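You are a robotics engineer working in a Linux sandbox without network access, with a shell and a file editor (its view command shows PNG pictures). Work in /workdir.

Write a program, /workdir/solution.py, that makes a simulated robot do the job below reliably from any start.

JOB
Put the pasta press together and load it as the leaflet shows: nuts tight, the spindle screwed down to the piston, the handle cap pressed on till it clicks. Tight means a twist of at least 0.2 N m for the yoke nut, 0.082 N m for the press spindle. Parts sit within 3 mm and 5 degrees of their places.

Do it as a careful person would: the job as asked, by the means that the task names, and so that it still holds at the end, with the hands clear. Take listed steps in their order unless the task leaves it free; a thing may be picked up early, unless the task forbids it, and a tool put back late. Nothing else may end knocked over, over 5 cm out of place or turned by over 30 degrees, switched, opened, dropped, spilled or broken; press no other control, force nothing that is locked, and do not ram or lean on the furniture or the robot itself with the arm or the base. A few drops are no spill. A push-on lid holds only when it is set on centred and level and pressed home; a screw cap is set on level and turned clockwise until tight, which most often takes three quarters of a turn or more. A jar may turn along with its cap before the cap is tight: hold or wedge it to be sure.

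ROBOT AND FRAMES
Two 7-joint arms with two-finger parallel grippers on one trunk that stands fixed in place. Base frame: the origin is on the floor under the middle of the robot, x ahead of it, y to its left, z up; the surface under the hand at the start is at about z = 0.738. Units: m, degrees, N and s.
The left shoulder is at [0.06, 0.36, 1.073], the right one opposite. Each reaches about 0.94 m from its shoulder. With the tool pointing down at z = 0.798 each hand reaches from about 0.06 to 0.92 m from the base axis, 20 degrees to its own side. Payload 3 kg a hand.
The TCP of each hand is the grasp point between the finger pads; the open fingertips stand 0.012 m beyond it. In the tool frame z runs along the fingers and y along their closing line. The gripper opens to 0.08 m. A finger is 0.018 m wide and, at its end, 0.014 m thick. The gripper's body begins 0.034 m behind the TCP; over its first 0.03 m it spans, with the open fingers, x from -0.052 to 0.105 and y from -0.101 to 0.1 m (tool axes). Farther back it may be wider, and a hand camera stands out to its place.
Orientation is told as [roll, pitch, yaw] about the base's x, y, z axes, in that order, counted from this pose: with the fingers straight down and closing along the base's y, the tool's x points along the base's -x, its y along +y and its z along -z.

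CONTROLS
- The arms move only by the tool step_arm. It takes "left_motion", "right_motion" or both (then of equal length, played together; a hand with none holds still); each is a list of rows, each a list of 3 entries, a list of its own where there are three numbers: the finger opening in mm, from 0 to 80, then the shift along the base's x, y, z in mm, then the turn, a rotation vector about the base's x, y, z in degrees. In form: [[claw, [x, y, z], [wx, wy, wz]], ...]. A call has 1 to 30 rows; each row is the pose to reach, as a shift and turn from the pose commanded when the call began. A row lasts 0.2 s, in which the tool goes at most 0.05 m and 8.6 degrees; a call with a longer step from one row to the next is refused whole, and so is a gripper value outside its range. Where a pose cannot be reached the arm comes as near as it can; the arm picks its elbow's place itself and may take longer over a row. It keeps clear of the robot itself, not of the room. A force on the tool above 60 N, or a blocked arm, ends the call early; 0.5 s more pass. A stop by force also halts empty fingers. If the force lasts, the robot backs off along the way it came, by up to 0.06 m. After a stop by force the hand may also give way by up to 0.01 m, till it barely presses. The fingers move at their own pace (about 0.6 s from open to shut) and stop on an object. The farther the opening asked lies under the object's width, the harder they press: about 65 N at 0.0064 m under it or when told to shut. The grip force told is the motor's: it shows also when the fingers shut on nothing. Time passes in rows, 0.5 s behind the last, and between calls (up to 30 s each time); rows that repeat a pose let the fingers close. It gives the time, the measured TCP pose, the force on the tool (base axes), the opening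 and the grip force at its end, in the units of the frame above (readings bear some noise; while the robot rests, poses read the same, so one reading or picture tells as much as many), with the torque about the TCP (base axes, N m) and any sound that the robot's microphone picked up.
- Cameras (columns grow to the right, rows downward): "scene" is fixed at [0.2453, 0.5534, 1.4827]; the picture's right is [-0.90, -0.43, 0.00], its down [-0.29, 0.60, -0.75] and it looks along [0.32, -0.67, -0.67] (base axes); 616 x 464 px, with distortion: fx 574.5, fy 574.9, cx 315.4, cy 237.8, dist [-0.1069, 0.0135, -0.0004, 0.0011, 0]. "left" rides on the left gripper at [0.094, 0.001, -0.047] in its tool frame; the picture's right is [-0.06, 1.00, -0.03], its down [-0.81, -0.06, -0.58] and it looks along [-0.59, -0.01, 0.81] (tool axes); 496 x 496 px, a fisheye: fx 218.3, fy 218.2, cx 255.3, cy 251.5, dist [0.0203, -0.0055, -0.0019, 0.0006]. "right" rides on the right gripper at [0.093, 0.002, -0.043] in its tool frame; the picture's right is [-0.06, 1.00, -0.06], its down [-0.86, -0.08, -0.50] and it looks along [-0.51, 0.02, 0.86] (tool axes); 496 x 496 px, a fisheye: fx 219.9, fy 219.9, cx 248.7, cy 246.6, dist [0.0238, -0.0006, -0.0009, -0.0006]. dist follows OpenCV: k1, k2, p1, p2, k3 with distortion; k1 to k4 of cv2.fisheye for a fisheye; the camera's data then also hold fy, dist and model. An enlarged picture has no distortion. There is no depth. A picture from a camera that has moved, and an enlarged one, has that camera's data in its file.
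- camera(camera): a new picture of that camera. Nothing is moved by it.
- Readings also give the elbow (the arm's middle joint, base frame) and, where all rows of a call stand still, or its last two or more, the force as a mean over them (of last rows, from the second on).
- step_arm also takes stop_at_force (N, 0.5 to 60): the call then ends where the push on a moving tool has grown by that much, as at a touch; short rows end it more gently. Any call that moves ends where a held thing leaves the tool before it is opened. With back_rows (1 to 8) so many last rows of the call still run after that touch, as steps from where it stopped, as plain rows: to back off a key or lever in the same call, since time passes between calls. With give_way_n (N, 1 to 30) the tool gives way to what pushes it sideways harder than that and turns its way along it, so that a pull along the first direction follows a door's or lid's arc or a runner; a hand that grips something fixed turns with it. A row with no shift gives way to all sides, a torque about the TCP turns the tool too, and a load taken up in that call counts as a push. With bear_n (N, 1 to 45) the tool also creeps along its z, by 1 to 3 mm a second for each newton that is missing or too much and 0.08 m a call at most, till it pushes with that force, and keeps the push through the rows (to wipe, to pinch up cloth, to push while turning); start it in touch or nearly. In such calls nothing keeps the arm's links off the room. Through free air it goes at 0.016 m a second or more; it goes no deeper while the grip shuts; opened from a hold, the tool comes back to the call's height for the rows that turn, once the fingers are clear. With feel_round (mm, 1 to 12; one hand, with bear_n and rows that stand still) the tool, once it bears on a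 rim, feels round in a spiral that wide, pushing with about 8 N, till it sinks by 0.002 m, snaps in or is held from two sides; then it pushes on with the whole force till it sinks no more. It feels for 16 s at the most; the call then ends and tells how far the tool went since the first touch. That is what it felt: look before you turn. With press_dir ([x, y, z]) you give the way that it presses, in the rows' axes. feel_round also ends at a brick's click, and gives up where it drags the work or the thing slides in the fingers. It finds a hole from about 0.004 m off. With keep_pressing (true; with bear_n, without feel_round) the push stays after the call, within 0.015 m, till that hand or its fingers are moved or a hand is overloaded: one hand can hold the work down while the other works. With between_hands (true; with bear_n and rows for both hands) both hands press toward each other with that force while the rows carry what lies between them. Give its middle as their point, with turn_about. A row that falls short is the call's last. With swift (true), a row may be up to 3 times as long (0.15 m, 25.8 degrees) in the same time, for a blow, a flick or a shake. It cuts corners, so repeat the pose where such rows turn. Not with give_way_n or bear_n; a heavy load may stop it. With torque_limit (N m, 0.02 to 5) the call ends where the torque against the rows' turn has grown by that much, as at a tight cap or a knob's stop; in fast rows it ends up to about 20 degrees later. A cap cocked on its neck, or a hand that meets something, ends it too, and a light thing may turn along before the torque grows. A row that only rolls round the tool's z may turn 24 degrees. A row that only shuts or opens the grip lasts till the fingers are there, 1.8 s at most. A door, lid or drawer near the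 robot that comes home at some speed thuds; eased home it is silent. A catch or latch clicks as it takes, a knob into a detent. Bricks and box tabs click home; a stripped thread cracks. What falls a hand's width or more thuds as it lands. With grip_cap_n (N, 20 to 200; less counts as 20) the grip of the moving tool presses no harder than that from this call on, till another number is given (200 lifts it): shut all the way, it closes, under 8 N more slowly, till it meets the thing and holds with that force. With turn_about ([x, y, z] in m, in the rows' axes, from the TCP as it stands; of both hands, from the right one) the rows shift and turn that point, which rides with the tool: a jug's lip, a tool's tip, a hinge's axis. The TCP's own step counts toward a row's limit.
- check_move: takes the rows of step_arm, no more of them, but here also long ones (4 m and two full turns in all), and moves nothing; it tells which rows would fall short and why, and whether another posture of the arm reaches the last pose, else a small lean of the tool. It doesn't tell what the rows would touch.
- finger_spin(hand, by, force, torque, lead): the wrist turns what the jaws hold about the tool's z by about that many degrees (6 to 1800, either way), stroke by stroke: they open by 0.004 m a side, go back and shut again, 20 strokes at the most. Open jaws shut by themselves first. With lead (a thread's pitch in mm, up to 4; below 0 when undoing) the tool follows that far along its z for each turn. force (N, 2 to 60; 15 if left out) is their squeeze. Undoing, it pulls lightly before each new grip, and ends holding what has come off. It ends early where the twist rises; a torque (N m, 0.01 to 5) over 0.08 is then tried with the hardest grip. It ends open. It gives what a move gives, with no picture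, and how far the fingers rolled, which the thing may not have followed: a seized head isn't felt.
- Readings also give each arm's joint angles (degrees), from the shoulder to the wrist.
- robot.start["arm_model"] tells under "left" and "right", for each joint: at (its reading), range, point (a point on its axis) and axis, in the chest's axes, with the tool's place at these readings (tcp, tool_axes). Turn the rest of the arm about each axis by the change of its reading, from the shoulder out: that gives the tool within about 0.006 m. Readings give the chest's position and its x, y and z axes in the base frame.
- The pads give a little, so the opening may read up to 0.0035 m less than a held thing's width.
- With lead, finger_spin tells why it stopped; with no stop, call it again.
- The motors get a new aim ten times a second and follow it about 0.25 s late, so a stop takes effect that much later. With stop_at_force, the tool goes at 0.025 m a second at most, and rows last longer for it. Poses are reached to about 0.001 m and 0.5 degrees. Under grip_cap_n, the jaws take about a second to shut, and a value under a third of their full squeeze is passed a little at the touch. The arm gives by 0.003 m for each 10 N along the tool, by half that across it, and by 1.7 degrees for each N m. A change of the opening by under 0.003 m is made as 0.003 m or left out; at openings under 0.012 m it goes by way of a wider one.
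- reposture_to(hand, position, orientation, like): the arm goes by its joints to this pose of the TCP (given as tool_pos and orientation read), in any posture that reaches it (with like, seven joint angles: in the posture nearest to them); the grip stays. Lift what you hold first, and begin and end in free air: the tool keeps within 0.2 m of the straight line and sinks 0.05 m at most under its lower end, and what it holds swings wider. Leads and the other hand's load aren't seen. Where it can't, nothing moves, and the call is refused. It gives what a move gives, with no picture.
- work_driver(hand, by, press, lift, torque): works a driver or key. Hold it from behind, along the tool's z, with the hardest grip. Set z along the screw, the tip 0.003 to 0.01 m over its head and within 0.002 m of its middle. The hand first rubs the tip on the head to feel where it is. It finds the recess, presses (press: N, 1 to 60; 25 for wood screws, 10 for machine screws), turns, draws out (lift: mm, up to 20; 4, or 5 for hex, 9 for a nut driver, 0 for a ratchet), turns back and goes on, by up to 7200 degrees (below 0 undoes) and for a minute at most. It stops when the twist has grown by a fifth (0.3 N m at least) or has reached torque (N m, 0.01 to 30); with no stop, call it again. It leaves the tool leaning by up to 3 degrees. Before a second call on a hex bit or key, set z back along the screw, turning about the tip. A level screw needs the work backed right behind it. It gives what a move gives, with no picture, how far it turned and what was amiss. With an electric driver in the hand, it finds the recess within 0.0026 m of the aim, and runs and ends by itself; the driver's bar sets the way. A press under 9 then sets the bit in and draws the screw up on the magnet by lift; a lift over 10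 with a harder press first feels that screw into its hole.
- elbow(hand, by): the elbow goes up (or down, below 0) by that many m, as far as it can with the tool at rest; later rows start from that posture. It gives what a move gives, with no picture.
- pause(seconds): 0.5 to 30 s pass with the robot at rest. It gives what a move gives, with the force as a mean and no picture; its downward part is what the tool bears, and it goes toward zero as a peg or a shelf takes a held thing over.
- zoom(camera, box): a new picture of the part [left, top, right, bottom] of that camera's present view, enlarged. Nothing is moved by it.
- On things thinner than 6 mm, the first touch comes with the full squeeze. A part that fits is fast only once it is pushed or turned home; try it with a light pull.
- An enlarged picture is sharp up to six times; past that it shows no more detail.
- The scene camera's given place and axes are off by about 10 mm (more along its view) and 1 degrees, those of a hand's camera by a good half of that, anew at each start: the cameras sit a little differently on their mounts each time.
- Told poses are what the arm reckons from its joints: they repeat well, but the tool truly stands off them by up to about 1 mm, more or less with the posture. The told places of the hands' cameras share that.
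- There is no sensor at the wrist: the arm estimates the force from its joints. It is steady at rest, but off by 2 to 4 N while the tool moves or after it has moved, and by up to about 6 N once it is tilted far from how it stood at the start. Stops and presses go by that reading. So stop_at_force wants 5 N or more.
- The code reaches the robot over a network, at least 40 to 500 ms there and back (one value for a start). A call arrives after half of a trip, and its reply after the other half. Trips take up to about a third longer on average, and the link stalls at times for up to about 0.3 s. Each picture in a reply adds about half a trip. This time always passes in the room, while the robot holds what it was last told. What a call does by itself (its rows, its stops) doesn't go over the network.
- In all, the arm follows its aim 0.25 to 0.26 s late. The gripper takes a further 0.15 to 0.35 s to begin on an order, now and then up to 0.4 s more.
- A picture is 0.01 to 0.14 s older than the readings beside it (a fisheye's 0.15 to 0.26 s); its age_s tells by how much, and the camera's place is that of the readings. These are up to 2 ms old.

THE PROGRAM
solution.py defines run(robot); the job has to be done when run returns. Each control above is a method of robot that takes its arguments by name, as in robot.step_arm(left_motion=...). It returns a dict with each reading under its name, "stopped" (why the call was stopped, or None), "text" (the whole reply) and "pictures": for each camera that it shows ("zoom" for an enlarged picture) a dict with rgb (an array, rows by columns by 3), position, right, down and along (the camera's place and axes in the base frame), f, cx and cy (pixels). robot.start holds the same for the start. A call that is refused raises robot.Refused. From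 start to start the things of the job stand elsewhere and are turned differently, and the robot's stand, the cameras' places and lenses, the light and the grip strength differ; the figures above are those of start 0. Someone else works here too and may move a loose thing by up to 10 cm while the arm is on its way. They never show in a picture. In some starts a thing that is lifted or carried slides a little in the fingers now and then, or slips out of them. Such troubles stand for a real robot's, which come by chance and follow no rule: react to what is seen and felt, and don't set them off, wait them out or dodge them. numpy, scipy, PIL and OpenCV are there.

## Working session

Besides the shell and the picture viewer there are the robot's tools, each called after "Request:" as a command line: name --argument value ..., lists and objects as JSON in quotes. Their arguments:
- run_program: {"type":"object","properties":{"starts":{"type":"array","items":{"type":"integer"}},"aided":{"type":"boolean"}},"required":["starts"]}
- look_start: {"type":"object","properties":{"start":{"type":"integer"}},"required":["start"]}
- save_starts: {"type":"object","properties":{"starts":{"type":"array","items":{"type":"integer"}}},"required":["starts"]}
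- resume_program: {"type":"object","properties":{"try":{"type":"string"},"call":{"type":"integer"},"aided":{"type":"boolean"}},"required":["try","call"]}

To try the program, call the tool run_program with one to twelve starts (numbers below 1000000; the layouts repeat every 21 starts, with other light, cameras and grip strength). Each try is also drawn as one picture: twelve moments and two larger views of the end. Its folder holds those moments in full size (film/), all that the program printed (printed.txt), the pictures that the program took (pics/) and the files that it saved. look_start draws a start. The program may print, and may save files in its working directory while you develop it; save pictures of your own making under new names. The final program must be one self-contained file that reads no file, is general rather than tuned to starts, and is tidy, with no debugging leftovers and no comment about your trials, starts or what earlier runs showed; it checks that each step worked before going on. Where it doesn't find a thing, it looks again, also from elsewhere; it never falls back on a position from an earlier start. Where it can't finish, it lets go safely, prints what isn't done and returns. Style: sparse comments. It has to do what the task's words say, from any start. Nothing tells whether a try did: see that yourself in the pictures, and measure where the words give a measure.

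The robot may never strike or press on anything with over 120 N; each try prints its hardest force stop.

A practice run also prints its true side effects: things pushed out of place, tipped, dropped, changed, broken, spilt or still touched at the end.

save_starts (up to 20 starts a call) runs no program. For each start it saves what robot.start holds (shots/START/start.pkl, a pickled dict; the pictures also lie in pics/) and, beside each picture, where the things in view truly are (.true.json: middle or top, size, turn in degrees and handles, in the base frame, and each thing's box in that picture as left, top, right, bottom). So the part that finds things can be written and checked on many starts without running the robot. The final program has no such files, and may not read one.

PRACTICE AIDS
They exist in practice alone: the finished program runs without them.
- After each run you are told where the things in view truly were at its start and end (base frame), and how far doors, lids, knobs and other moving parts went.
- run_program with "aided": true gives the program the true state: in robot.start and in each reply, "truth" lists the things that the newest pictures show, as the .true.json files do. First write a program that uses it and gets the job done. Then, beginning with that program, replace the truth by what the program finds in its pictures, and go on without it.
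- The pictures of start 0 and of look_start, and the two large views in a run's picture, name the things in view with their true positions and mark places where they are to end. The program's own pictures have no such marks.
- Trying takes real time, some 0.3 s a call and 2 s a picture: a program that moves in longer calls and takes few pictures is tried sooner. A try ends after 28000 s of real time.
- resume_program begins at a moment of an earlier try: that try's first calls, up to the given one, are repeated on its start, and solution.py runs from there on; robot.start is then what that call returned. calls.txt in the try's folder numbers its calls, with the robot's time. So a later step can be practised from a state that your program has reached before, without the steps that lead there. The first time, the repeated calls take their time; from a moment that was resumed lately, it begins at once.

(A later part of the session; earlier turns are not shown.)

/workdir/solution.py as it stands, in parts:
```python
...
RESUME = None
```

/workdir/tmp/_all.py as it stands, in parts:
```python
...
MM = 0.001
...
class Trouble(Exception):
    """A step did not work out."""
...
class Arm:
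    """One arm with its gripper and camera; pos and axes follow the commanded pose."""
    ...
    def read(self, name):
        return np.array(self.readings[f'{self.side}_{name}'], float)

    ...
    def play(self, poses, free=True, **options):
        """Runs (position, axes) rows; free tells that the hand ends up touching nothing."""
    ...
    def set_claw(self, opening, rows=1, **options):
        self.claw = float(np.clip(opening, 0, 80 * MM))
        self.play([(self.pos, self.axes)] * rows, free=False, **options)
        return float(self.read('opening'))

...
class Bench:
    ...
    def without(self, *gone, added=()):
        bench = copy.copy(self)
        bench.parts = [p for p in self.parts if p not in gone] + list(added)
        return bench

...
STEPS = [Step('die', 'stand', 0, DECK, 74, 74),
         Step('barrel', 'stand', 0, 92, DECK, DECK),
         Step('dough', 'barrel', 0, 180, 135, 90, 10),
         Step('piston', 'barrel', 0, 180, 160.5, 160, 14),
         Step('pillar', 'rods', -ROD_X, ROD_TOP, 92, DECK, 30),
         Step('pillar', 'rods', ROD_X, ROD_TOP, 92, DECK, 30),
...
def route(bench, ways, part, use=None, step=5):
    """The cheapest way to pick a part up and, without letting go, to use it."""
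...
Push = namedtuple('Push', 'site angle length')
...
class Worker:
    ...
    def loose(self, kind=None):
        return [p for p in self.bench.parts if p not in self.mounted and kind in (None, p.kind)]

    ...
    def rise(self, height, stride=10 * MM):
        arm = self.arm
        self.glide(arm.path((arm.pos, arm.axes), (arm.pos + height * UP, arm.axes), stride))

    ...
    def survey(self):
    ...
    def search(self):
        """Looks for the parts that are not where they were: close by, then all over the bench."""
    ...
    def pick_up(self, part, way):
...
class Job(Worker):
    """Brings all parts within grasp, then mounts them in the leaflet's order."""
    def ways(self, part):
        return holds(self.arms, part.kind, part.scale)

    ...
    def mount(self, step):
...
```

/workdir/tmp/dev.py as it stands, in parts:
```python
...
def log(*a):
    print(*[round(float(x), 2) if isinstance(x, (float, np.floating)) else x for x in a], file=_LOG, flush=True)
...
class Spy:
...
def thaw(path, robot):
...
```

Request:
run_program --starts '[1,3,5,6,7,10,11,12,13,15,17,18]'

```text
start 1: the program ran to its end; ended at 1350 s after 529 calls; force stops 0; side effects: none; picture: runs/028_start1/film.png
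truly, at the start (base frame, m): bronze die middle [0.5, -0.269, 0.746], turned -131.0 degrees; press barrel middle [0.912, 0.114, 0.786], turned -143.0 degrees; roll of stiff dough middle [0.674, 0.139, 0.772], turned -152.0 degrees; press piston middle [0.754, 0.023, 0.756], turned 110.0 degrees; press pillar middle [0.737, -0.249, 0.813], turned 84.0 degrees; press pillar middle [0.75, -0.286, 0.813], turned -13.0 degrees; press yoke middle [0.505, -0.129, 0.751], turned -50.0 degrees; press handle middle [0.599, -0.357, 0.746], turned 67.0 degrees; yoke nut middle [0.557, 0.108, 0.746], turned -110.0 degrees; yoke nut middle [0.605, -0.463, 0.746], turned -139.0 degrees; press spindle middle [0.711, -0.332, 0.809], turned -160.0 degrees; handle cap middle [0.521, -0.324, 0.748], turned -177.0 degrees
truly, at the end (base frame, m): bronze die middle [0.68, -0.119, 0.817], turned -175.0 degrees; press barrel middle [0.68, -0.119, 0.863], turned -147.0 degrees; roll of stiff dough middle [0.681, -0.118, 0.859], turned -171.0 degrees; press piston middle [0.679, -0.119, 0.911], turned 111.0 degrees; press pillar middle [0.671, -0.177, 0.879], turned 40.0 degrees; press pillar middle [0.689, -0.062, 0.879], turned -22.0 degrees; press yoke middle [0.68, -0.119, 0.955], turned -99.0 degrees; press handle middle [0.68, -0.119, 1.031], turned 61.0 degrees; yoke nut middle [0.671, -0.176, 0.968], turned 116.0 degrees; yoke nut middle [0.689, -0.062, 0.968], turned -145.0 degrees; press spindle middle [0.68, -0.119, 0.989], turned 60.0 degrees; handle cap middle [0.68, -0.119, 1.049], turned -161.0 degrees
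The pasta press is put together and loaded.

start 3: the program ran to its end; ended at 2490 s after 1106 calls; force stops 0; side effects: none; picture: runs/028_start3/film.png
truly, at the start (base frame, m): bronze die middle [0.619, -0.183, 0.75], turned 23.0 degrees; press barrel middle [0.662, 0.218, 0.792], turned 67.0 degrees; roll of stiff dough middle [0.807, -0.024, 0.777], turned 76.0 degrees; press piston middle [0.422, 0.108, 0.761], turned -6.0 degrees; press pillar middle [0.726, -0.273, 0.82], turned -32.0 degrees; press pillar middle [0.707, -0.321, 0.82], turned -138.0 degrees; press yoke middle [0.785, 0.151, 0.755], turned 114.0 degrees; press handle middle [0.686, -0.037, 0.75], turned -24.0 degrees; yoke nut middle [0.761, -0.17, 0.75], turned 99.0 degrees; yoke nut middle [0.514, 0.05, 0.75], turned 83.0 degrees; press spindle middle [0.712, -0.366, 0.816], turned -167.0 degrees; handle cap middle [0.531, -0.114, 0.752], turned 140.0 degrees; sauce pot lid middle [0.633, 0.34, 0.756], turned -54.0 degrees; hard cheese cube middle [0.742, 0.313, 0.762], turned -98.0 degrees; peg board middle [0.723, -0.307, 0.763], turned -101.0 degrees
truly, at the end (base frame, m): bronze die middle [0.684, -0.021, 0.824], turned -22.0 degrees; press barrel middle [0.685, -0.021, 0.872], turned 66.0 degrees; roll of stiff dough middle [0.687, -0.021, 0.867], turned -90.0 degrees; press piston middle [0.685, -0.021, 0.921], turned -112.0 degrees; press pillar middle [0.673, -0.079, 0.888], turned -10.0 degrees; press pillar middle [0.695, 0.039, 0.888], turned -159.0 degrees; press yoke middle [0.685, -0.02, 0.967], turned 80.0 degrees; press handle middle [0.684, -0.02, 1.046], turned -144.0 degrees; yoke nut middle [0.695, 0.038, 0.98], turned 91.0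 degrees; yoke nut middle [0.673, -0.079, 0.98], turned -156.0 degrees; press spindle middle [0.685, -0.02, 1.002], turned 127.0 degrees; handle cap middle [0.685, -0.02, 1.064], turned 159.0 degrees
The pasta press is put together and loaded.

start 5: the program ran to its end; ended at 2380 s after 1251 calls; force stops 0; side effects: press knob on the floor; picture: runs/028_start5/film.png
truly, at the start (base frame, m): bronze die middle [0.565, 0.15, 0.739], turned -96.0 degrees; press barrel middle [0.628, 0.238, 0.779], turned -11.0 degrees; roll of stiff dough middle [0.715, 0.262, 0.765], turned -151.0 degrees; press piston middle [0.852, 0.395, 0.749], turned 54.0 degrees; press pillar middle [0.748, -0.057, 0.806], turned -134.0 degrees; press pillar middle [0.761, -0.09, 0.806], turned -18.0 degrees; press yoke middle [0.783, 0.174, 0.743], turned -98.0 degrees; press handle middle [0.571, -0.027, 0.739], turned -130.0 degrees; yoke nut middle [0.841, 0.037, 0.739], turned 82.0 degrees; yoke nut middle [0.838, -0.171, 0.739], turned 42.0 degrees; press spindle middle [0.765, -0.141, 0.802], turned -44.0 degrees; handle cap middle [0.648, -0.245, 0.741], turned -119.0 degrees; peg board middle [0.762, -0.109, 0.751], turned -89.0 degrees; sauce pot lid middle [0.554, 0.443, 0.745], turned -68.0 degrees; hard cheese cube middle [0.669, 0.419, 0.751], turned -92.0 degrees; sauce pot middle [0.54, 0.528, 0.752], turned -110.0 degrees
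truly, at the end (base frame, m): 
Not done: cap; the cap is nowhere to be seen.

start 6: the program ran to its end; ended at 1305 s after 770 calls; force stops 3, the hardest at 93 N; side effects: press dough broken; picture: runs/028_start6/film.png
truly, at the start (base frame, m): bronze die middle [0.545, 0.331, 0.741], turned 157.0 degrees; press barrel middle [0.519, 0.224, 0.782], turned -1.0 degrees; roll of stiff dough middle [0.391, 0.381, 0.767], turned -79.0 degrees; press piston middle [0.657, 0.353, 0.751], turned -71.0 degrees; press pillar middle [0.679, -0.052, 0.81], turned 91.0 degrees; press pillar middle [0.666, -0.09, 0.81], turned 4.0 degrees; press yoke middle [0.536, -0.119, 0.746], turned -96.0 degrees; press handle middle [0.749, 0.337, 0.741], turned 77.0 degrees; yoke nut middle [0.532, 0.145, 0.741], turned 1.0 degrees; yoke nut middle [0.733, 0.095, 0.741], turned 101.0 degrees; press spindle middle [0.678, -0.158, 0.805], turned -33.0 degrees; sauce pot lid middle [0.547, 0.49, 0.747], turned -130.0 degrees; hard cheese cube middle [0.698, 0.471, 0.752], turned -71.0 degrees; hard cheese cube middle [0.684, 0.516, 0.752], turned -79.0 degrees; cheese board middle [0.684, 0.516, 0.737], turned -73.0 degrees; hard cheese cube middle [0.67, 0.562, 0.752], turned -69.0 degrees
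truly, at the end (base frame, m): bronze die middle [0.637, 0.147, 0.814], turned -135.0 degrees; press barrel middle [0.638, 0.147, 0.861], turned -2.0 degrees; roll of stiff dough middle [0.387, 0.376, 0.767], turned -75.0 degrees; press piston middle [0.657, 0.353, 0.751], turned -71.0 degrees; press pillar middle [0.679, -0.052, 0.81], turned 91.0 degrees; press pillar middle [0.441, 0.053, 0.798], turned 18.0 degrees; press yoke middle [0.536, -0.119, 0.746], turned -96.0 degrees; press handle middle [0.749, 0.337, 0.741], turned 77.0 degrees; yoke nut middle [0.532, 0.145, 0.741], turned 1.0 degrees; yoke nut middle [0.733, 0.095, 0.741], turned 101.0 degrees; press spindle middle [0.678, -0.158, 0.805], turned -33.0 degrees; handle cap middle [0.38, 0.153, 0.743], turned -139.0 degrees; sauce pot middle [0.487, 0.594, 0.754], turned -75.0 degrees
Not done: dough, piston, pillar, pillar, yoke, nut, nut, spindle, handle, cap; the dough is not where it was.

start 7: the program ran to its end; ended at 1696 s after 1041 calls; force stops 0; side effects: press dough broken; picture: runs/028_start7/film.png
truly, at the start (base frame, m): bronze die middle [0.807, -0.349, 0.739], turned 169.0 degrees; press barrel middle [0.577, 0.144, 0.78], turned 1.0 degrees; roll of stiff dough middle [0.556, 0.295, 0.765], turned 64.0 degrees; press piston middle [0.616, 0.035, 0.75], turned 144.0 degrees; press pillar middle [0.762, -0.282, 0.808], turned 163.0 degrees; press pillar middle [0.72, -0.294, 0.808], turned -87.0 degrees; press yoke middle [0.579, -0.331, 0.744], turned -99.0 degrees; press handle middle [0.776, -0.04, 0.739], turned -119.0 degrees; yoke nut middle [0.604, -0.114, 0.739], turned 9.0 degrees; yoke nut middle [0.462, -0.143, 0.739], turned 149.0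 degrees; press spindle middle [0.691, -0.352, 0.803], turned -74.0 degrees; handle cap middle [0.519, -0.089, 0.741], turned -32.0 degrees; peg board middle [0.73, -0.308, 0.752], turned -131.0 degrees
truly, at the end (base frame, m): bronze die middle [0.699, -0.068, 0.812], turned 53.0 degrees; press barrel middle [0.7, -0.067, 0.859], turned -60.0 degrees; roll of stiff dough middle [0.558, 0.295, 0.765], turned 64.0 degrees; press piston middle [0.616, 0.035, 0.75], turned 144.0 degrees; press pillar middle [0.762, -0.282, 0.808], turned 163.0 degrees; press pillar middle [0.521, 0.006, 0.796], turned -17.0 degrees; press yoke middle [0.579, -0.331, 0.744], turned -99.0 degrees; press handle middle [0.81, 0.11, 0.739], turned -131.0 degrees; yoke nut middle [0.604, -0.114, 0.739], turned 9.0 degrees; yoke nut middle [0.462, -0.143, 0.739], turned 149.0 degrees; press spindle middle [0.691, -0.352, 0.803], turned -74.0 degrees; handle cap middle [0.519, -0.089, 0.741], turned -32.0 degrees
Not done: dough, piston, pillar, pillar, yoke, nut, nut, spindle, handle, cap; the dough is nowhere to be seen.

start 10: the program ran to its end; ended at 1418 s after 764 calls; force stops 0; side effects: none; picture: runs/028_start10/film.png
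truly, at the start (base frame, m): bronze die middle [0.57, 0.17, 0.751], turned -105.0 degrees; press barrel middle [0.485, 0.045, 0.79], turned -133.0 degrees; roll of stiff dough middle [0.69, 0.122, 0.776], turned -60.0 degrees; press piston middle [0.674, 0.215, 0.761], turned -59.0 degrees; press pillar middle [0.696, -0.25, 0.817], turned -47.0 degrees; press pillar middle [0.736, -0.32, 0.817], turned -103.0 degrees; press yoke middle [0.804, 0.167, 0.755], turned -105.0 degrees; press handle middle [0.742, -0.084, 0.751], turned -104.0 degrees; yoke nut middle [0.782, -0.41, 0.751], turned -146.0 degrees; yoke nut middle [0.619, -0.094, 0.751], turned 1.0 degrees; press spindle middle [0.719, -0.375, 0.813], turned -168.0 degrees; handle cap middle [0.529, -0.207, 0.753], turned -72.0 degrees; sauce pot middle [0.605, 0.414, 0.763], turned -52.0 degrees; sauce pot lid middle [0.622, 0.315, 0.757], turned -53.0 degrees; hard cheese cube middle [0.744, 0.37, 0.763], turned -56.0 degrees; hard cheese cube middle [0.768, 0.33, 0.763], turned -66.0 degrees
truly, at the end (base frame, m): bronze die middle [0.57, 0.17, 0.751], turned -105.0 degrees; press barrel middle [0.485, 0.045, 0.79], turned -133.0 degrees; roll of stiff dough middle [0.4, -0.252, 0.776], turned -99.0 degrees; press piston middle [0.674, 0.215, 0.761], turned -59.0 degrees; press pillar middle [0.559, -0.078, 0.751], turned -160.0 degrees; press pillar middle [0.48, -0.092, 0.806], turned -106.0 degrees; press yoke middle [0.46, 0.207, 0.755], turned -90.0 degrees; press handle middle [0.763, 0.018, 0.751], turned -100.0 degrees; yoke nut middle [0.782, -0.41, 0.751], turned -146.0 degrees; yoke nut middle [0.607, -0.114, 0.751], turned -8.0 degrees; press spindle middle [0.719, -0.375, 0.813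], turned -168.0 degrees; handle cap middle [0.529, -0.207, 0.753], turned -72.0 degrees
Not done: die, barrel, dough, piston, pillar, pillar, yoke, nut, nut, spindle, handle, cap; the pillar is nowhere to be seen.

start 11: the program ran to its end; ended at 1916 s after 690 calls; force stops 0; side effects: none; picture: runs/028_start11/film.png
truly, at the start (base frame, m): bronze die middle [0.786, 0.241, 0.742], turned -76.0 degrees; press barrel middle [0.802, 0.521, 0.782], turned 15.0 degrees; roll of stiff dough middle [0.621, 0.425, 0.768], turned -125.0 degrees; press piston middle [0.726, 0.442, 0.752], turned -28.0 degrees; press pillar middle [0.827, 0.115, 0.809], turned 138.0 degrees; press pillar middle [0.784, 0.071, 0.809], turned -33.0 degrees; press yoke middle [0.598, 0.15, 0.746], turned -84.0 degrees; press handle middle [0.48, 0.446, 0.742], turned 152.0 degrees; yoke nut middle [0.628, 0.272, 0.742], turned 58.0 degrees; yoke nut middle [0.565, 0.316, 0.742], turned 90.0 degrees; press spindle middle [0.749, 0.032, 0.805], turned 103.0 degrees; handle cap middle [0.473, 0.118, 0.743], turned 64.0 degrees
truly, at the end (base frame, m): press barrel middle [0.704, 0.3, 0.859], turned 3.0 degrees; roll of stiff dough middle [0.706, 0.3, 0.854], turned -155.0 degrees; press piston middle [0.704, 0.3, 0.906], turned 55.0 degrees; press pillar middle [0.702, 0.358, 0.874], turned 107.0 degrees; press pillar middle [0.708, 0.243, 0.874], turned 10.0 degrees; press yoke middle [0.705, 0.301, 0.951], turned -87.0 degrees; press handle middle [0.705, 0.301, 1.027], turned 52.0 degrees; yoke nut middle [0.701, 0.359, 0.963], turned 107.0 degrees; yoke nut middle [0.707, 0.243, 0.963], turned 23.0 degrees; press spindle middle [0.705, 0.301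, 0.984], turned 50.0 degrees; handle cap middle [0.705, 0.301, 1.044], turned 72.0 degrees
The pasta press is put together and loaded.

start 12: the program ran to its end; ended at 1799 s after 791 calls; force stops 0; side effects: none; picture: runs/028_start12/film.png
truly, at the start (base frame, m): bronze die middle [0.539, -0.097, 0.745], turned -106.0 degrees; press barrel middle [0.821, 0.301, 0.784], turned 100.0 degrees; roll of stiff dough middle [0.632, 0.141, 0.77], turned -98.0 degrees; press piston middle [0.597, 0.372, 0.755], turned 117.0 degrees; press pillar middle [0.887, 0.068, 0.811], turned 36.0 degrees; press pillar middle [0.87, 0.008, 0.811], turned 36.0 degrees; press yoke middle [0.595, 0.003, 0.75], turned -104.0 degrees; press handle middle [0.798, 0.517, 0.745], turned -3.0 degrees; yoke nut middle [0.478, 0.326, 0.745], turned 121.0 degrees; yoke nut middle [0.596, 0.234, 0.745], turned -56.0 degrees; press spindle middle [0.878, -0.045, 0.806], turned 90.0 degrees; handle cap middle [0.67, 0.203, 0.747], turned -167.0 degrees; sauce pot lid middle [0.527, 0.518, 0.751], turned -61.0 degrees; hard cheese cube middle [0.652, 0.536, 0.757], turned -86.0 degrees; sauce pot middle [0.559, 0.626, 0.76], turned -71.0 degrees; hard cheese cube middle [0.65, 0.588, 0.757], turned -94.0 degrees
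truly, at the end (base frame, m): bronze die middle [0.734, 0.199, 0.815], turned 12.0 degrees; press barrel middle [0.734, 0.199, 0.861], turned 79.0 degrees; roll of stiff dough middle [0.734, 0.199, 0.855], turned -155.0 degrees; press piston middle [0.734, 0.198, 0.906], turned 130.0 degrees; press pillar middle [0.721, 0.254, 0.875], turned 115.0 degrees; press pillar middle [0.746, 0.144, 0.875], turned 3.0 degrees; press yoke middle [0.734, 0.199, 0.949], turned -77.0 degrees; press handle middle [0.734, 0.199, 1.023], turned -65.0 degrees; yoke nut middle [0.721, 0.254, 0.961], turned 124.0 degrees; yoke nut middle [0.746, 0.144, 0.961], turned -82.0 degrees; press spindle middle [0.734, 0.199, 0.982], turned 26.0 degrees; handle cap middle [0.734, 0.199, 1.041], turned -159.0 degrees
The pasta press is put together and loaded.

start 13: the program ran to its end; ended at 510 s after 282 calls; force stops 0; side effects: press die is still touched; picture: runs/028_start13/film.png
truly, at the start (base frame, m): bronze die middle [0.687, 0.236, 0.754], turned -37.0 degrees; press barrel middle [0.851, 0.462, 0.794], turned 26.0 degrees; roll of stiff dough middle [0.846, 0.273, 0.78], turned 102.0 degrees; press piston middle [0.764, 0.026, 0.765], turned 47.0 degrees; press pillar middle [0.812, -0.029, 0.82], turned 80.0 degrees; press pillar middle [0.811, -0.115, 0.82], turned -138.0 degrees; press yoke middle [0.635, 0.354, 0.759], turned -135.0 degrees; press handle middle [0.555, -0.051, 0.754], turned -67.0 degrees; yoke nut middle [0.633, 0.155, 0.754], turned 39.0 degrees; yoke nut middle [0.829, 0.16, 0.754], turned 152.0 degrees; press spindle middle [0.823, -0.153, 0.816], turned 177.0 degrees; handle cap middle [0.557, 0.232, 0.756], turned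 116.0 degrees
truly, at the end (base frame, m): bronze die middle [0.682, 0.236, 0.991], turned -35.0 degrees; press barrel middle [0.851, 0.462, 0.794], turned 26.0 degrees; roll of stiff dough middle [0.846, 0.273, 0.78], turned 102.0 degrees; press piston middle [0.521, 0.111, 0.765], turned 2.0 degrees; press pillar middle [0.421, 0.011, 0.809], turned 113.0 degrees; press pillar middle [0.677, -0.022, 0.809], turned -177.0 degrees; press yoke middle [0.635, 0.354, 0.759], turned -135.0 degrees; press handle middle [0.555, -0.051, 0.754], turned -67.0 degrees; yoke nut middle [0.633, 0.155, 0.754], turned 39.0 degrees; yoke nut middle [0.792, 0.02, 0.754], turned 176.0 degrees; press spindle middle [0.823, -0.153, 0.816], turned 177.0 degrees; handle cap middle [0.557, 0.232, 0.756], turned 116.0 degrees; pasta press leaflet middle [1.014, 0.126, 0.878], turned -102.0 degrees; hard cheese cube middle [0.836, 0.534, 0.767], turned -105.0 degrees; sauce pot lid middle [0.681, 0.576, 0.761], turned -65.0 degrees; peg board middle [0.815, -0.097, 0.766], turned -82.0 degrees
Not done: die, barrel, dough, piston, pillar, pillar, yoke, nut, nut, spindle, handle, cap; row 1 steps farther than a row can; nothing moved.
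The hands are not clear; row 1 steps farther than a row can; nothing moved.

start 15: the program ran to its end; ended at 1398 s after 792 calls; force stops 0; side effects: press dough broken; picture: runs/028_start15/film.png
truly, at the start (base frame, m): bronze die middle [0.505, -0.163, 0.751], turned -24.0 degrees; press barrel middle [0.504, 0.022, 0.792], turned 148.0 degrees; roll of stiff dough middle [0.613, 0.343, 0.778], turned 41.0 degrees; press piston middle [0.612, 0.245, 0.762], turned 18.0 degrees; press pillar middle [0.709, -0.053, 0.82], turned -122.0 degrees; press pillar middle [0.713, -0.146, 0.82], turned -57.0 degrees; press yoke middle [0.577, -0.114, 0.756], turned 166.0 degrees; press handle middle [0.47, 0.19, 0.751], turned -112.0 degrees; yoke nut middle [0.836, 0.032, 0.751], turned -167.0 degrees; yoke nut middle [0.867, -0.027, 0.751], turned 78.0 degrees; press spindle middle [0.73, -0.184, 0.815], turned 85.0 degrees; handle cap middle [0.797, 0.191, 0.753], turned 141.0 degrees; peg board middle [0.723, -0.126, 0.764], turned -83.0 degrees
truly, at the end (base frame, m): bronze die middle [0.71, 0.093, 0.824], turned -2.0 degrees; press barrel middle [0.71, 0.093, 0.87], turned -92.0 degrees; roll of stiff dough middle [0.613, 0.343, 0.778], turned 40.0 degrees; press piston middle [0.71, 0.093, 0.85], turned 18.0 degrees; press pillar middle [0.709, -0.053, 0.82], turned -122.0 degrees; press pillar middle [0.56, 0.126, 0.808], turned -88.0 degrees; press yoke middle [0.577, -0.114, 0.756], turned 166.0 degrees; press handle middle [0.47, 0.19, 0.751], turned -112.0 degrees; yoke nut middle [0.824, -0.062, 0.751], turned -173.0 degrees; yoke nut middle [0.867, -0.027, 0.751], turned 78.0 degrees; press spindle middle [0.73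, -0.184, 0.815], turned 85.0 degrees; handle cap middle [0.797, 0.191, 0.753], turned 141.0 degrees
Not done: piston, pillar, pillar, yoke, nut, nut, spindle, handle, cap; the piston is nowhere to be seen.

start 17: the program ran to its end; ended at 1513 s after 603 calls; force stops 0; side effects: none; picture: runs/028_start17/film.png
truly, at the start (base frame, m): bronze die middle [0.485, -0.314, 0.753], turned -31.0 degrees; press barrel middle [0.837, -0.069, 0.795], turned 9.0 degrees; roll of stiff dough middle [0.524, 0.094, 0.78], turned 26.0 degrees; press piston middle [0.545, 0.241, 0.764], turned 76.0 degrees; press pillar middle [0.712, -0.184, 0.822], turned -1.0 degrees; press pillar middle [0.697, -0.227, 0.822], turned -90.0 degrees; press yoke middle [0.774, 0.175, 0.758], turned -151.0 degrees; press handle middle [0.521, -0.184, 0.753], turned -71.0 degrees; yoke nut middle [0.598, 0.119, 0.753], turned -167.0 degrees; yoke nut middle [0.861, -0.287, 0.753], turned 101.0 degrees; press spindle middle [0.708, -0.294, 0.818], turned -83.0 degrees; handle cap middle [0.522, 0.027, 0.755], turned 142.0 degrees; sauce pot lid middle [0.633, 0.345, 0.759], turned -108.0 degrees; hard cheese cube middle [0.732, 0.29, 0.765], turned -95.0 degrees; hard cheese cube middle [0.739, 0.343, 0.765], turned -103.0 degrees; cheese board middle [0.739, 0.343, 0.75], turned -97.0 degrees
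truly, at the end (base frame, m): bronze die middle [0.718, -0.019, 0.826], turned -72.0 degrees; press barrel middle [0.718, -0.019, 0.874], turned -82.0 degrees; roll of stiff dough middle [0.717, -0.02, 0.869], turned -24.0 degrees; press piston middle [0.719, -0.019, 0.922], turned 85.0 degrees; press pillar middle [0.711, -0.078, 0.889], turned 3.0 degrees; press pillar middle [0.724, 0.041, 0.889], turned -107.0 degrees; press yoke middle [0.717, -0.019, 0.967], turned 84.0 degrees; press handle middle [0.717, -0.019, 1.045], turned -94.0 degrees; yoke nut middle [0.711, -0.077, 0.98], turned 165.0 degrees; yoke nut middle [0.723, 0.041, 0.98], turned 168.0 degrees; press spindle middle [0.717, -0.019, 1.002], turned -2.0 degrees; handle cap middle [0.717, -0.019, 1.064], turned 132.0 degrees
The pasta press is put together and loaded.

start 18: the program ran to its end; ended at 1870 s after 837 calls; force stops 0; side effects: none; picture: runs/028_start18/film.png
truly, at the start (base frame, m): bronze die middle [0.661, -0.153, 0.755], turned 122.0 degrees; press barrel middle [0.57, 0.363, 0.795], turned 71.0 degrees; roll of stiff dough middle [0.835, 0.166, 0.781], turned 159.0 degrees; press piston middle [0.687, 0.117, 0.766], turned -158.0 degrees; press pillar middle [0.833, -0.011, 0.822], turned -148.0 degrees; press pillar middle [0.841, -0.07, 0.822], turned -152.0 degrees; press yoke middle [0.562, 0.047, 0.76], turned -68.0 degrees; press handle middle [0.81, 0.339, 0.755], turned -79.0 degrees; yoke nut middle [0.613, 0.264, 0.755], turned 62.0 degrees; yoke nut middle [0.673, -0.007, 0.755], turned 41.0 degrees; press spindle middle [0.869, -0.112, 0.817], turned -92.0 degrees; handle cap middle [0.75, -0.204, 0.757], turned 146.0 degrees
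truly, at the end (base frame, m): bronze die middle [0.78, 0.146, 0.825], turned 146.0 degrees; press barrel middle [0.781, 0.146, 0.871], turned 80.0 degrees; roll of stiff dough middle [0.779, 0.145, 0.866], turned -168.0 degrees; press piston middle [0.781, 0.146, 0.916], turned 111.0 degrees; press pillar middle [0.767, 0.201, 0.886], turned -151.0 degrees; press pillar middle [0.794, 0.091, 0.886], turned -89.0 degrees; press yoke middle [0.781, 0.146, 0.961], turned -76.0 degrees; press handle middle [0.78, 0.146, 1.036], turned -67.0 degrees; yoke nut middle [0.767, 0.201, 0.974], turned 57.0 degrees; yoke nut middle [0.794, 0.09, 0.974], turned -106.0 degrees; press spindle middle [0.781, 0.146, 0.994], turned -67.0 degrees; handle cap middle [0.781, 0.146, 1.054], turned -111.0 degrees
The pasta press is put together and loaded.
```

```bash
cd /workdir
cat > tmp/sm <<'E'
#!/usr/bin/env python
"""sm RUN: per start the troubles, slips and retries"""
import sys,glob,re
for d in sorted(glob.glob(f'/workdir/runs/{sys.argv[1]}*'),key=lambda d:int(d.split('start')[1])):
    out=[]; kind=''; call=0; feet=0
    def flush():
        if feet>1: out.append(f'{kind}x{feet}')
    for l in open(d+'/log.txt'):
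        w=l.split()
        if l.startswith('  #'):
            call=w[0]
            if 'LEFT' in l and '[0. 0. 0.]' not in l: out.append(f'SLIP({kind}{call} r{l.split("LEFT row")[1][:3].strip()} z{l.split("->")[1].split("]")[0].split()[-1]})')
            elif 'blocked' in l: out.append(f'BLOCK({kind}{call})')
            elif 'stopped in row' in l: out.append(f'STOP({kind}{call})')
            if 'thud' in l or 'crack' in l: out.append(f'thud{call}')
        elif l.startswith('PICK'): flush(); kind=w[1]; feet=0
        elif l.startswith('foot') and w[-1] in('True','False'): feet+=1
        elif l.startswith('in hand'):
            v=[float(x) for x in l.split('[')[1].replace(']',' ').split()]
            if max(map(abs,v[:3]))>2.5 or abs(v[3])>2.5: out.append(f'slid({w[2]}{call} {v[0]:.0f},{v[2]:.0f},{v[3]:.0f}d s{v[4]})')
        elif l.startswith('stock'):
            v=[float(x) for x in l.split('[')[1].replace(']',' ').split()[:3]]
            if max(map(abs,v))>6: out.append(f'found({w[1]} {v[0]:.0f},{v[1]:.0f})')
        elif l.startswith('TROUBLE'): flush(); feet=0; out.append(f'!{call} '+l.split(': ',1)[1].strip().replace('the ','').replace('is not where it was','missed').replace('is nowhere to be seen','lost'))
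    flush(); print(d.split('start')[1]+':',' | '.join(out)[:int(sys.argv[2]) if len(sys.argv)>2 else 900])
E
cat > tmp/ev <<'E'
#!/bin/bash
/workdir/tmp/lg "$@" | grep -v "^ #\|TEXT\|CHECKP" | cut -c1-110 | tr '\n' '|' | sed 's/|PICK/\nPICK/g; s/|PUSH/\n PUSH/g; s/Push(site=//g; s/angle=//g; s/length=//g'; echo
E
chmod +x tmp/sm tmp/ev; tmp/sm 028
```

```text
1: 
3: !#277 dough missed | slid(dough#418 13,10,14d s0.27) | !#418 dough has turned in fingers | slid(dough#424 -2,6,1d s0.26) | !#510 dough missed | !#582 dough missed | slid(dough#716 0,5,0d s0.25)
5: slid(nut#161 -2,-0,-6d s0.51) | SLIP(yoke#381 r11 z796.3) | !#381 left arm was stopped on its way | found(yoke 22,-4) | SLIP(cap#653 r21 z1089.6) | thud#653 | !#653 right arm was stopped on its way | thud#654 | !#772 cap lost | !#886 cap lost | !#1003 cap lost | !#1122 cap lost | !#1241 cap lost
6: !#140 cap missed | STOP(cap#143) | !#143 left arm was stopped on its way | STOP(cap#145) | !#145 left arm was stopped on its way | STOP(cap#147) | !#147 left arm was stopped on its way | !#286 dough missed | !#383 dough missed | !#443 dough missed | !#504 dough missed | found(dough 6,2) | !#612 dough missed | !#759 dough missed
7: !#239 die missed | !#270 die missed | !#444 dough missed | !#546 dough missed | !#698 dough missed | !#805 dough lost | !#920 dough lost | !#1031 dough lost
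10: SLIP(pillar#87 r10 z920.8) | !#87 right arm was stopped on its way | found(pillar 0,-1) | SLIP(pillar#300 r15 z1013.7) | thud#300 | !#300 right arm was stopped on its way | found(nut 12,4) | !#414 pillar lost | !#527 pillar lost | !#640 pillar lost | found(yoke 1,-6) | found(yoke -0,6) | !#754 pillar lost
11: yokex3 | nutx3 | SLIP(handle#603 r10 z1065.7) | thud#603 | !#603 left arm was stopped on its way
12: slid(dough#132 -14,-2,-14d s0.28) | !#133 dough could not be set down | !#144 dough missed | found(dough 1,15) | SLIP(barrel#226 r9 z860.9) | !#226 left arm was stopped on its way | !#317 dough missed
13: SLIP(pillar#138 r13 z1015.3) | thud#138 | !#138 right arm was stopped on its way | found(pillar 16,-13)
15: SLIP(die#159 r18 z1031.5) | thud#159 | !#159 left arm was stopped on its way | found(die -20,-26) | slid(dough#338 -23,-4,-22d s0.16) | SLIP(piston#356 r10 z824.1) | !#356 left arm was stopped on its way | SLIP(piston#386 r7 z995.3) | thud#386 | !#386 left arm was stopped on its way | found(piston -40,2) | !#440 piston missed | !#551 piston lost | !#667 piston lost | !#783 piston lost
17: !#367 nut missed | found(nut -60,33)
18: pillarx6 | yokex8
```

```bash
cd /workdir && cat > tmp/dg <<'E'
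#!/usr/bin/env python
"""dough pinch sequences: asked/opening/force"""
import sys,glob,re
for d in sorted(glob.glob(f'/workdir/runs/{sys.argv[1]}*'),key=lambda d:int(d.split('start')[1])):
    if len(sys.argv)>2 and d.split('start')[1] not in sys.argv[2:]: continue
    on=False; n=0
    for l in open(d+'/log.txt'):
        if l.startswith('SURVEY'): sc=float(l.split(']')[1].split()[0])/100
        if l.startswith('PICK dough'): on=True; out=[f"{d.split('start')[1]} w{38*sc:.1f} {l.split()[3][0]}{l.split()[4]}:"]; n+=1
        elif on and l.startswith('sight'): out.append('['+l.split('[')[1].split(']')[0].strip()+']')
        elif on and re.search(r'\dr c\d+ \[0. 0. 0.\]',l):
            o,g=re.search(r' o (\S+) g (\S+)',l).groups()
            if ' 2r ' in l: prev=o
            else: out.append(f"{float(prev)-4.5:.1f}/{o}/{g}"+'L'*('LEFT' in l))
        elif on and l.startswith(('opening','TROUBLE')):
            on=False
            if n<3: print(' '.join(out))
E
chmod +x tmp/dg; tmp/dg 028
```

```text
1 w36.6 r0: [0.82 0.26] 35.7/33.5/1.6L 34.9/34.7/0.6 35.3/34.7/0.9L 35.3/35.1/1.1L 34.5/34.3/1.2L 33.7/33.1/2.3L 34.5/33.1/2.5L 33.7/32.8/2.2L 34.1/33.9/1.6L 34.5/33.1/2.4L 34.5/34.3/1.2L 33.7/33.5/1.9L 34.1/32.4/3.9L
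3 w37.9 l40: [0.55 0.06] 36.5/36.3/1.0 35.9/35.7/1.3L 35.2/34.6/1.8 35.1/35.8/0.7 34.9/34.9/1.3 34.4/29.1/13.6L
3 w37.9 l40: [0.25 0.57] 36.5/36.5/1.3 36.1/36.1/1.7 35.6/34.3/2.0 35.8/35.9/2.1 35.4/34.2/1.7 35.7/34.3/2.5 35.8/35.7/1.6 35.3/34.1/1.5 35.6/35.6/1.3 34.9/35.2/1.6 34.5/33.9/2.5L 34.4/34.0/1.7L 34.5/34.0/2.4L 34.5/34.0/1.8L 34.4/33.9/2.0L 34.4/33.8/2.0 34.3/33.8/2.3 34.3/33.8/2.3 34.3/33.8/1.7 34.3/33.8/1.9
5 w36.6 l0: [0.08 0.3] 35.7/35.1/0.9 34.9/34.3/1.5L 33.7/33.1/3.0L 34.5/34.3/1.5 33.7/33.5/2.2L 34.1/32.8/3.6L
6 w37.4 l0: [0.62 -0.24] 35.5/36.0/0.1 35.5/35.0/0.3 34.5/34.0/0.8L 33.5/33.5/1.0L 33.0/32.0/3.0L 32.5/33.3/1.6 32.7/32.5/1.5L 32.0/26.0/17.2L
6 w37.4 l0: [0.03 0.15] 35.5/36.0/0.0 34.5/35.0/0.1 34.5/34.0/0.1 33.5/33.0/0.1 32.5/32.0/0.8 32.7/32.3/0.3 31.7/31.5/1.3L 31.0/31.0/2.5 31.5/31.2/2.9 30.7/31.8/2.2 31.2/32.3/2.0 32.0/32.5/0.1 31.0/31.5/3.2L
7 w37.3 l0: [-0.2   0.57] 35.5/34.1/2.9 35.6/34.3/2.1 35.8/35.5/1.1L 36.1/35.8/1.2L 35.3/35.0/1.3L 35.6/35.4/0.9L 34.9/34.8/2.0L 34.3/32.3/5.3L 34.4/34.9/0.1 33.4/32.2/2.6 33.7/32.2/1.9 33.7/32.2/1.9 33.7/32.2/2.7 33.7/32.2/2.5 33.7/33.4/0.9L 33.9/33.7/0.7 33.1/33.0/1.0L 32.5/31.7/2.4L
7 w37.3 l0: [2.81 0.53] 36.2/35.8/0.0 35.2/34.9/0.5 34.4/34.1/0.8 33.7/33.4/0.8L 32.8/32.8/1.4 32.2/31.3/3.5L
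10 w35.9 l0: [-0.58 -0.57] 34.6/34.2/0.7L 34.7/34.6/0.7 34.0/33.8/1.7L 33.3/32.6/2.5L 32.9/32.6/2.4L 33.1/32.9/1.7L 33.5/33.5/2.0L 32.9/32.2/2.9L
11 w36.5 l0: [-0.25 -0.09] 35.4/35.2/0.4 33.6/34.3/1.9 33.9/33.7/2.2L 34.3/34.0/1.6L 33.6/32.6/2.5L 34.3/34.0/2.2L 33.6/33.0/3.1L 33.4/32.6/3.2L
12 w35.7 l0: [0.09 -0.69] 34.4/34.4/1.4 34.1/33.9/1.6L 33.3/32.5/2.1 34.1/33.9/1.9 33.6/33.6/1.5 33.0/32.5/2.3L 33.0/32.8/3.8L
12 w35.7 l0: [0.34 -0.07] 34.4/34.2/0.7L 33.6/33.6/1.2 33.0/33.0/1.6 32.5/32.8/1.8L 32.2/32.5/2.2L 31.9/31.9/1.6L 31.3/26.6/15.7L
15 w36.9 l0: [0.06 -0.34] 35.3/33.8/2.3 35.3/33.9/2.3 35.4/35.2/1.3 35.7/35.4/0.9 34.9/34.7/2.0L 34.2/34.8/0.1 33.3/31.9/2.4 33.4/31.9/2.5 33.4/31.9/2.0 33.4/31.9/2.9 33.4/31.9/2.1 33.4/31.9/2.0 33.4/31.9/2.0 33.4/31.9/2.0 33.4/31.9/2.6 33.4/31.9/1.8 33.4/31.8/2.1 33.3/34.0/0.4
17 w37.4 r0: [0.47 0.31] 36.3/36.0/0.8 35.3/35.0/1.7L 34.6/34.3/2.2L 34.9/34.3/2.5L 34.9/33.8/3.0L 35.3/35.0/1.9 34.6/33.8/3.0L 34.4/33.6/2.3L 34.1/33.4/3.0L
18 w36.0 l-20: [0.28 -0.59] 34.5/34.3/1.0 33.7/33.0/1.8 34.5/34.3/1.7 34.0/33.8/1.3L 33.2/33.3/1.7L 33.7/33.8/2.1L 33.2/32.5/2.5L 33.2/32.5/2.7L 34.0/33.8/1.3 33.2/33.3/1.7 32.7/33.0/2.5L 33.5/33.5/1.9 32.9/32.5/2.6L 32.9/33.0/2.3L 33.5/33.3/2.0L 33.7/33.5/1.5L 33.2/34.1/1.4 33.5/33.5/2.1 33.2/32.8/2.8L
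```

```bash
cd /workdir && cat > tmp/x5.py <<'E'
def run(robot):
    job = thaw(RESUME, robot)
    def pinch(self, width):
        def trial(aim, step):
            o0 = self.set_claw(aim + step * MM, rows=3); self.claw = aim
            r = self.play([(self.pos, self.axes)] * 4, free=False); o = float(self.read('opening')); g = float(self.read('grip_force'))
            self.call('pause', seconds=0.5)
            return f"{(o0 - aim) / MM - step:+.1f}>{(o - aim) / MM:+.1f}/{g:.1f}{'L' * bool(r['stopped'])}>{(float(self.read('opening')) - aim) / MM:+.1f}/{float(self.read('grip_force')):.1f}"
        for step in (3.05, 4.5, 8):
            log('AIR', step, *[trial(0.042 + 0.00013 * k, step) for k in range(8)])
        for under in np.arange(1.2, 6, 0.4):
            log('DOUGH', (width / MM - under), under, *[trial(width - under * MM, 3.05) for k in range(5)])
        raise Trouble('end')
    Arm.pinch_softly = pinch
    try: job.mount(STEPS[2])
    except Trouble: pass
E
tmp/build 028_start1 2 tmp/x5.py; grep "CHECKPOINT 2 " runs/028_start{6,7,15,17}/log.txt
```

```text
CHECKPOINT 2 call 131
runs/028_start6/log.txt:CHECKPOINT 2 call 237
runs/028_start7/log.txt:CHECKPOINT 2 call 343
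runs/028_start15/log.txt:CHECKPOINT 2 call 231
runs/028_start17/log.txt:CHECKPOINT 2 call 130
```

Request:
resume_program --try "028_start1" --call 131

```text
start 1: the program ran to its end; ended at 611 s after 265 calls; force stops 0; side effects: press dough broken; press dough is still touched; picture: runs/029_start1/film.png
truly, at the start (base frame, m): bronze die middle [0.5, -0.269, 0.746], turned -131.0 degrees; press barrel middle [0.912, 0.114, 0.786], turned -143.0 degrees; roll of stiff dough middle [0.674, 0.139, 0.772], turned -152.0 degrees; press piston middle [0.754, 0.023, 0.756], turned 110.0 degrees; press pillar middle [0.737, -0.249, 0.813], turned 84.0 degrees; press pillar middle [0.75, -0.286, 0.813], turned -13.0 degrees; press yoke middle [0.505, -0.129, 0.751], turned -50.0 degrees; press handle middle [0.599, -0.357, 0.746], turned 67.0 degrees; yoke nut middle [0.557, 0.108, 0.746], turned -110.0 degrees; yoke nut middle [0.605, -0.463, 0.746], turned -139.0 degrees; press spindle middle [0.711, -0.332, 0.809], turned -160.0 degrees; handle cap middle [0.521, -0.324, 0.748], turned -177.0 degrees
truly, at the end (base frame, m): bronze die middle [0.68, -0.119, 0.817], turned -175.0 degrees; press barrel middle [0.679, -0.119, 0.863], turned -147.0 degrees; roll of stiff dough middle [0.674, 0.14, 0.772], turned -157.0 degrees; press piston middle [0.754, 0.023, 0.756], turned 110.0 degrees; press pillar middle [0.737, -0.249, 0.813], turned 84.0 degrees; press pillar middle [0.75, -0.286, 0.813], turned -13.0 degrees; press yoke middle [0.505, -0.129, 0.751], turned -50.0 degrees; press handle middle [0.599, -0.357, 0.746], turned 67.0 degrees; yoke nut middle [0.557, 0.108, 0.746], turned -110.0 degrees; yoke nut middle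 [0.605, -0.463, 0.746], turned -139.0 degrees; press spindle middle [0.711, -0.332, 0.809], turned -160.0 degrees; handle cap middle [0.521, -0.324, 0.748], turned -177.0 degrees; sauce pot lid middle [0.61, 0.192, 0.752], turned -111.0 degrees; hard cheese cube middle [0.812, 0.2, 0.759], turned -64.0 degrees; hard cheese cube middle [0.79, 0.248, 0.759], turned -72.0 degrees; cheese board middle [0.79, 0.248, 0.743], turned -66.0 degrees
```

```bash
cd /workdir && ls runs | tail -3; tail -22 solution.py | head -3; grep "^AIR\|^DOUGH" runs/029_start1/log.txt
```

```text
028_start6
028_start7
029_start1
def final_look(job):
    if job.bench and not job.load:
        st = job.bench.stand; a = job.arm; a.claw = 0.08
AIR 3.05 -0.1>+0.1/0.0>+0.1/0.1 -0.3>-0.0/0.0>-0.0/0.1 -0.4>-0.2/0.0>-0.2/0.0 -0.5>-0.3/0.0>-0.3/0.0 +0.4>+0.4/0.0>+0.4/0.1 +0.3>+0.3/0.1>+0.3/0.2 +0.2>+0.1/0.1>+0.1/0.1 +0.0>-0.0/0.0>-0.0/0.0
AIR 4.5 -0.5>+0.1/0.0>+0.1/0.0 +0.6>-0.0/0.1>-0.0/0.1 +0.4>-0.2/0.0>-0.2/0.0 +0.3>-0.3/0.1>-0.3/0.1 +0.2>+0.4/0.2>+0.4/0.1 +0.0>+0.3/0.0>+0.3/0.1 -0.1>+0.1/0.2>+0.1/0.1 -0.2>-0.0/0.0>-0.0/0.0
AIR 8 -0.1>+0.1/0.1>+0.1/0.0 -0.2>-0.0/0.1>-0.0/0.0 -0.4>-0.2/0.1>-0.2/0.1 -0.5>-0.3/0.0>-0.3/0.0 +0.6>+0.4/0.1>+0.4/0.0 +0.4>+0.3/0.1>+0.3/0.0 +0.3>+0.1/0.0>+0.1/0.0 +0.2>-0.0/0.1>-0.0/0.0
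DOUGH 35.37 1.2 -0.6>-0.3/0.6>-0.3/0.9 -0.2>+0.1/1.4>+0.1/1.5 -0.2>+0.1/0.8>+0.1/1.1 -0.2>-0.3/0.0>-0.3/0.0 -0.2>-0.3/0.2>-0.3/0.2
DOUGH 34.97 1.6 +0.2>+0.1/0.1>+0.1/0.1 +0.2>+0.1/0.0>+0.1/0.0 +0.2>+0.1/0.1>+0.1/0.0 +0.2>+0.1/0.1>+0.1/0.1 +0.2>+0.1/0.0>+0.1/0.0
DOUGH 34.57 2.0 +0.6>-0.3/0.9>-0.3/1.0 -0.2>-0.3/1.1>-0.3/1.0 -0.2>-0.3/0.1>-0.3/0.5 -0.2>-0.3/0.2>-0.3/0.1 -0.2>-0.3/0.1>-0.3/0.3
DOUGH 34.17 2.4 +0.2>+0.1/0.0>+0.1/0.0 +0.2>+0.1/0.1>+0.1/0.1 +0.2>+0.1/0.0>+0.1/0.1 +0.2>+0.1/0.2>+0.1/0.1 +0.2>+0.1/0.1>+0.1/0.0
DOUGH 33.77 2.8 +0.6>-0.3/0.3>-0.3/1.0 -0.1>+0.1/0.6>+0.1/1.1 +0.3>+0.1/0.0>+0.1/0.0 +0.3>+0.1/0.0>+0.1/0.0 +0.3>+0.1/0.1>+0.1/0.1
DOUGH 33.37 3.2 +0.7>-0.3/1.1>-0.3/0.9 -0.1>-0.3/0.4>-0.3/1.0 -0.1>+0.1/1.2>+0.1/1.3 +0.3>+0.1/0.6>+0.1/1.1 +0.3>+0.5/0.4>+0.5/1.1
DOUGH 32.97 3.6 +0.7>+0.1/1.5>+0.1/1.9 +0.3>+0.1/0.1>+0.1/0.1 +0.3>+0.1/0.0>+0.1/0.1 +0.3>+0.1/0.1>+0.1/0.0 +0.3>+0.1/0.1>+0.1/0.1
DOUGH 32.57 4.0 +0.7>+0.2/1.4>+0.2/1.4 -0.1>+0.2/2.3>+0.2/1.7 +0.3>+0.9/0.0>+0.9/0.0 +1.1>+0.2/1.7>+0.2/1.8 +0.3>+0.9/0.1>+0.9/0.2
DOUGH 32.17 4.4 -1.7>+1.3/0.1>+1.3/0.0 -1.7>+1.3/0.0>+1.3/0.0 -1.7>+1.3/0.2>+1.3/0.0 -1.7>+1.3/0.1>+1.3/0.1 -1.7>+1.3/0.1>+1.3/0.0
DOUGH 31.77 4.8 -1.3>+1.7/0.1>+1.7/0.2 -1.3>+1.7/0.1>+1.7/0.0 -1.3>+1.7/0.1>+1.7/0.1 -1.3>+1.7/0.0>+1.7/0.0 -1.3>+1.7/0.1>+1.7/0.0
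DOUGH 31.37 5.2 -0.9>-0.6/1.5>-0.6/2.3 +0.3>-1.4/2.3>-1.4/3.4 -0.1>+0.2/1.7L>+0.2/1.8 -0.1>-1.8/3.0>-1.8/3.0 +0.3>-1.4/2.8L>-1.4/2.6
DOUGH 30.97 5.6 +0.3>-1.0/2.6L>-1.0/2.7 -0.1>-1.4/2.6L>-1.4/2.8 -0.1>+0.2/1.9L>+0.2/1.5 -0.1>-1.4/2.9L>-1.4/2.8 -0.1>+0.2/1.8L>+0.2/1.9
```

```bash
cd /workdir
cat > tmp/x5.py <<'E'
def run(robot):
    job = Job(Spy(robot)); job.survey()
    def pinch(self, width):
        def trial(aim, step):
            self.set_claw(aim + step * MM, rows=3); self.claw = aim
            r = self.play([(self.pos, self.axes)] * 4, free=False); g = float(self.read('grip_force'))
            self.call('pause', seconds=0.5)
            return f"{(width - float(self.read('opening'))) / MM:.1f}/{(g + float(self.read('grip_force'))) / 2:.1f}{'L' * bool(r['stopped'])}"
        for under in (2.0, 2.6, 3.2):
            log('DOUGH', under, *[trial(width - under * MM, 16) for k in range(12)])
        self.set_claw(0.06, rows=3); job.rise(0.05)
        raise Trouble('end')
    Arm.pinch_softly = pinch
    d = job.loose('dough')[0]
    try: job.pick_up(d, route(job.bench.without(d), job.ways(d), d))
    except Trouble: pass
E
tmp/build "" "" tmp/x5.py
```

```text
(no output)
```

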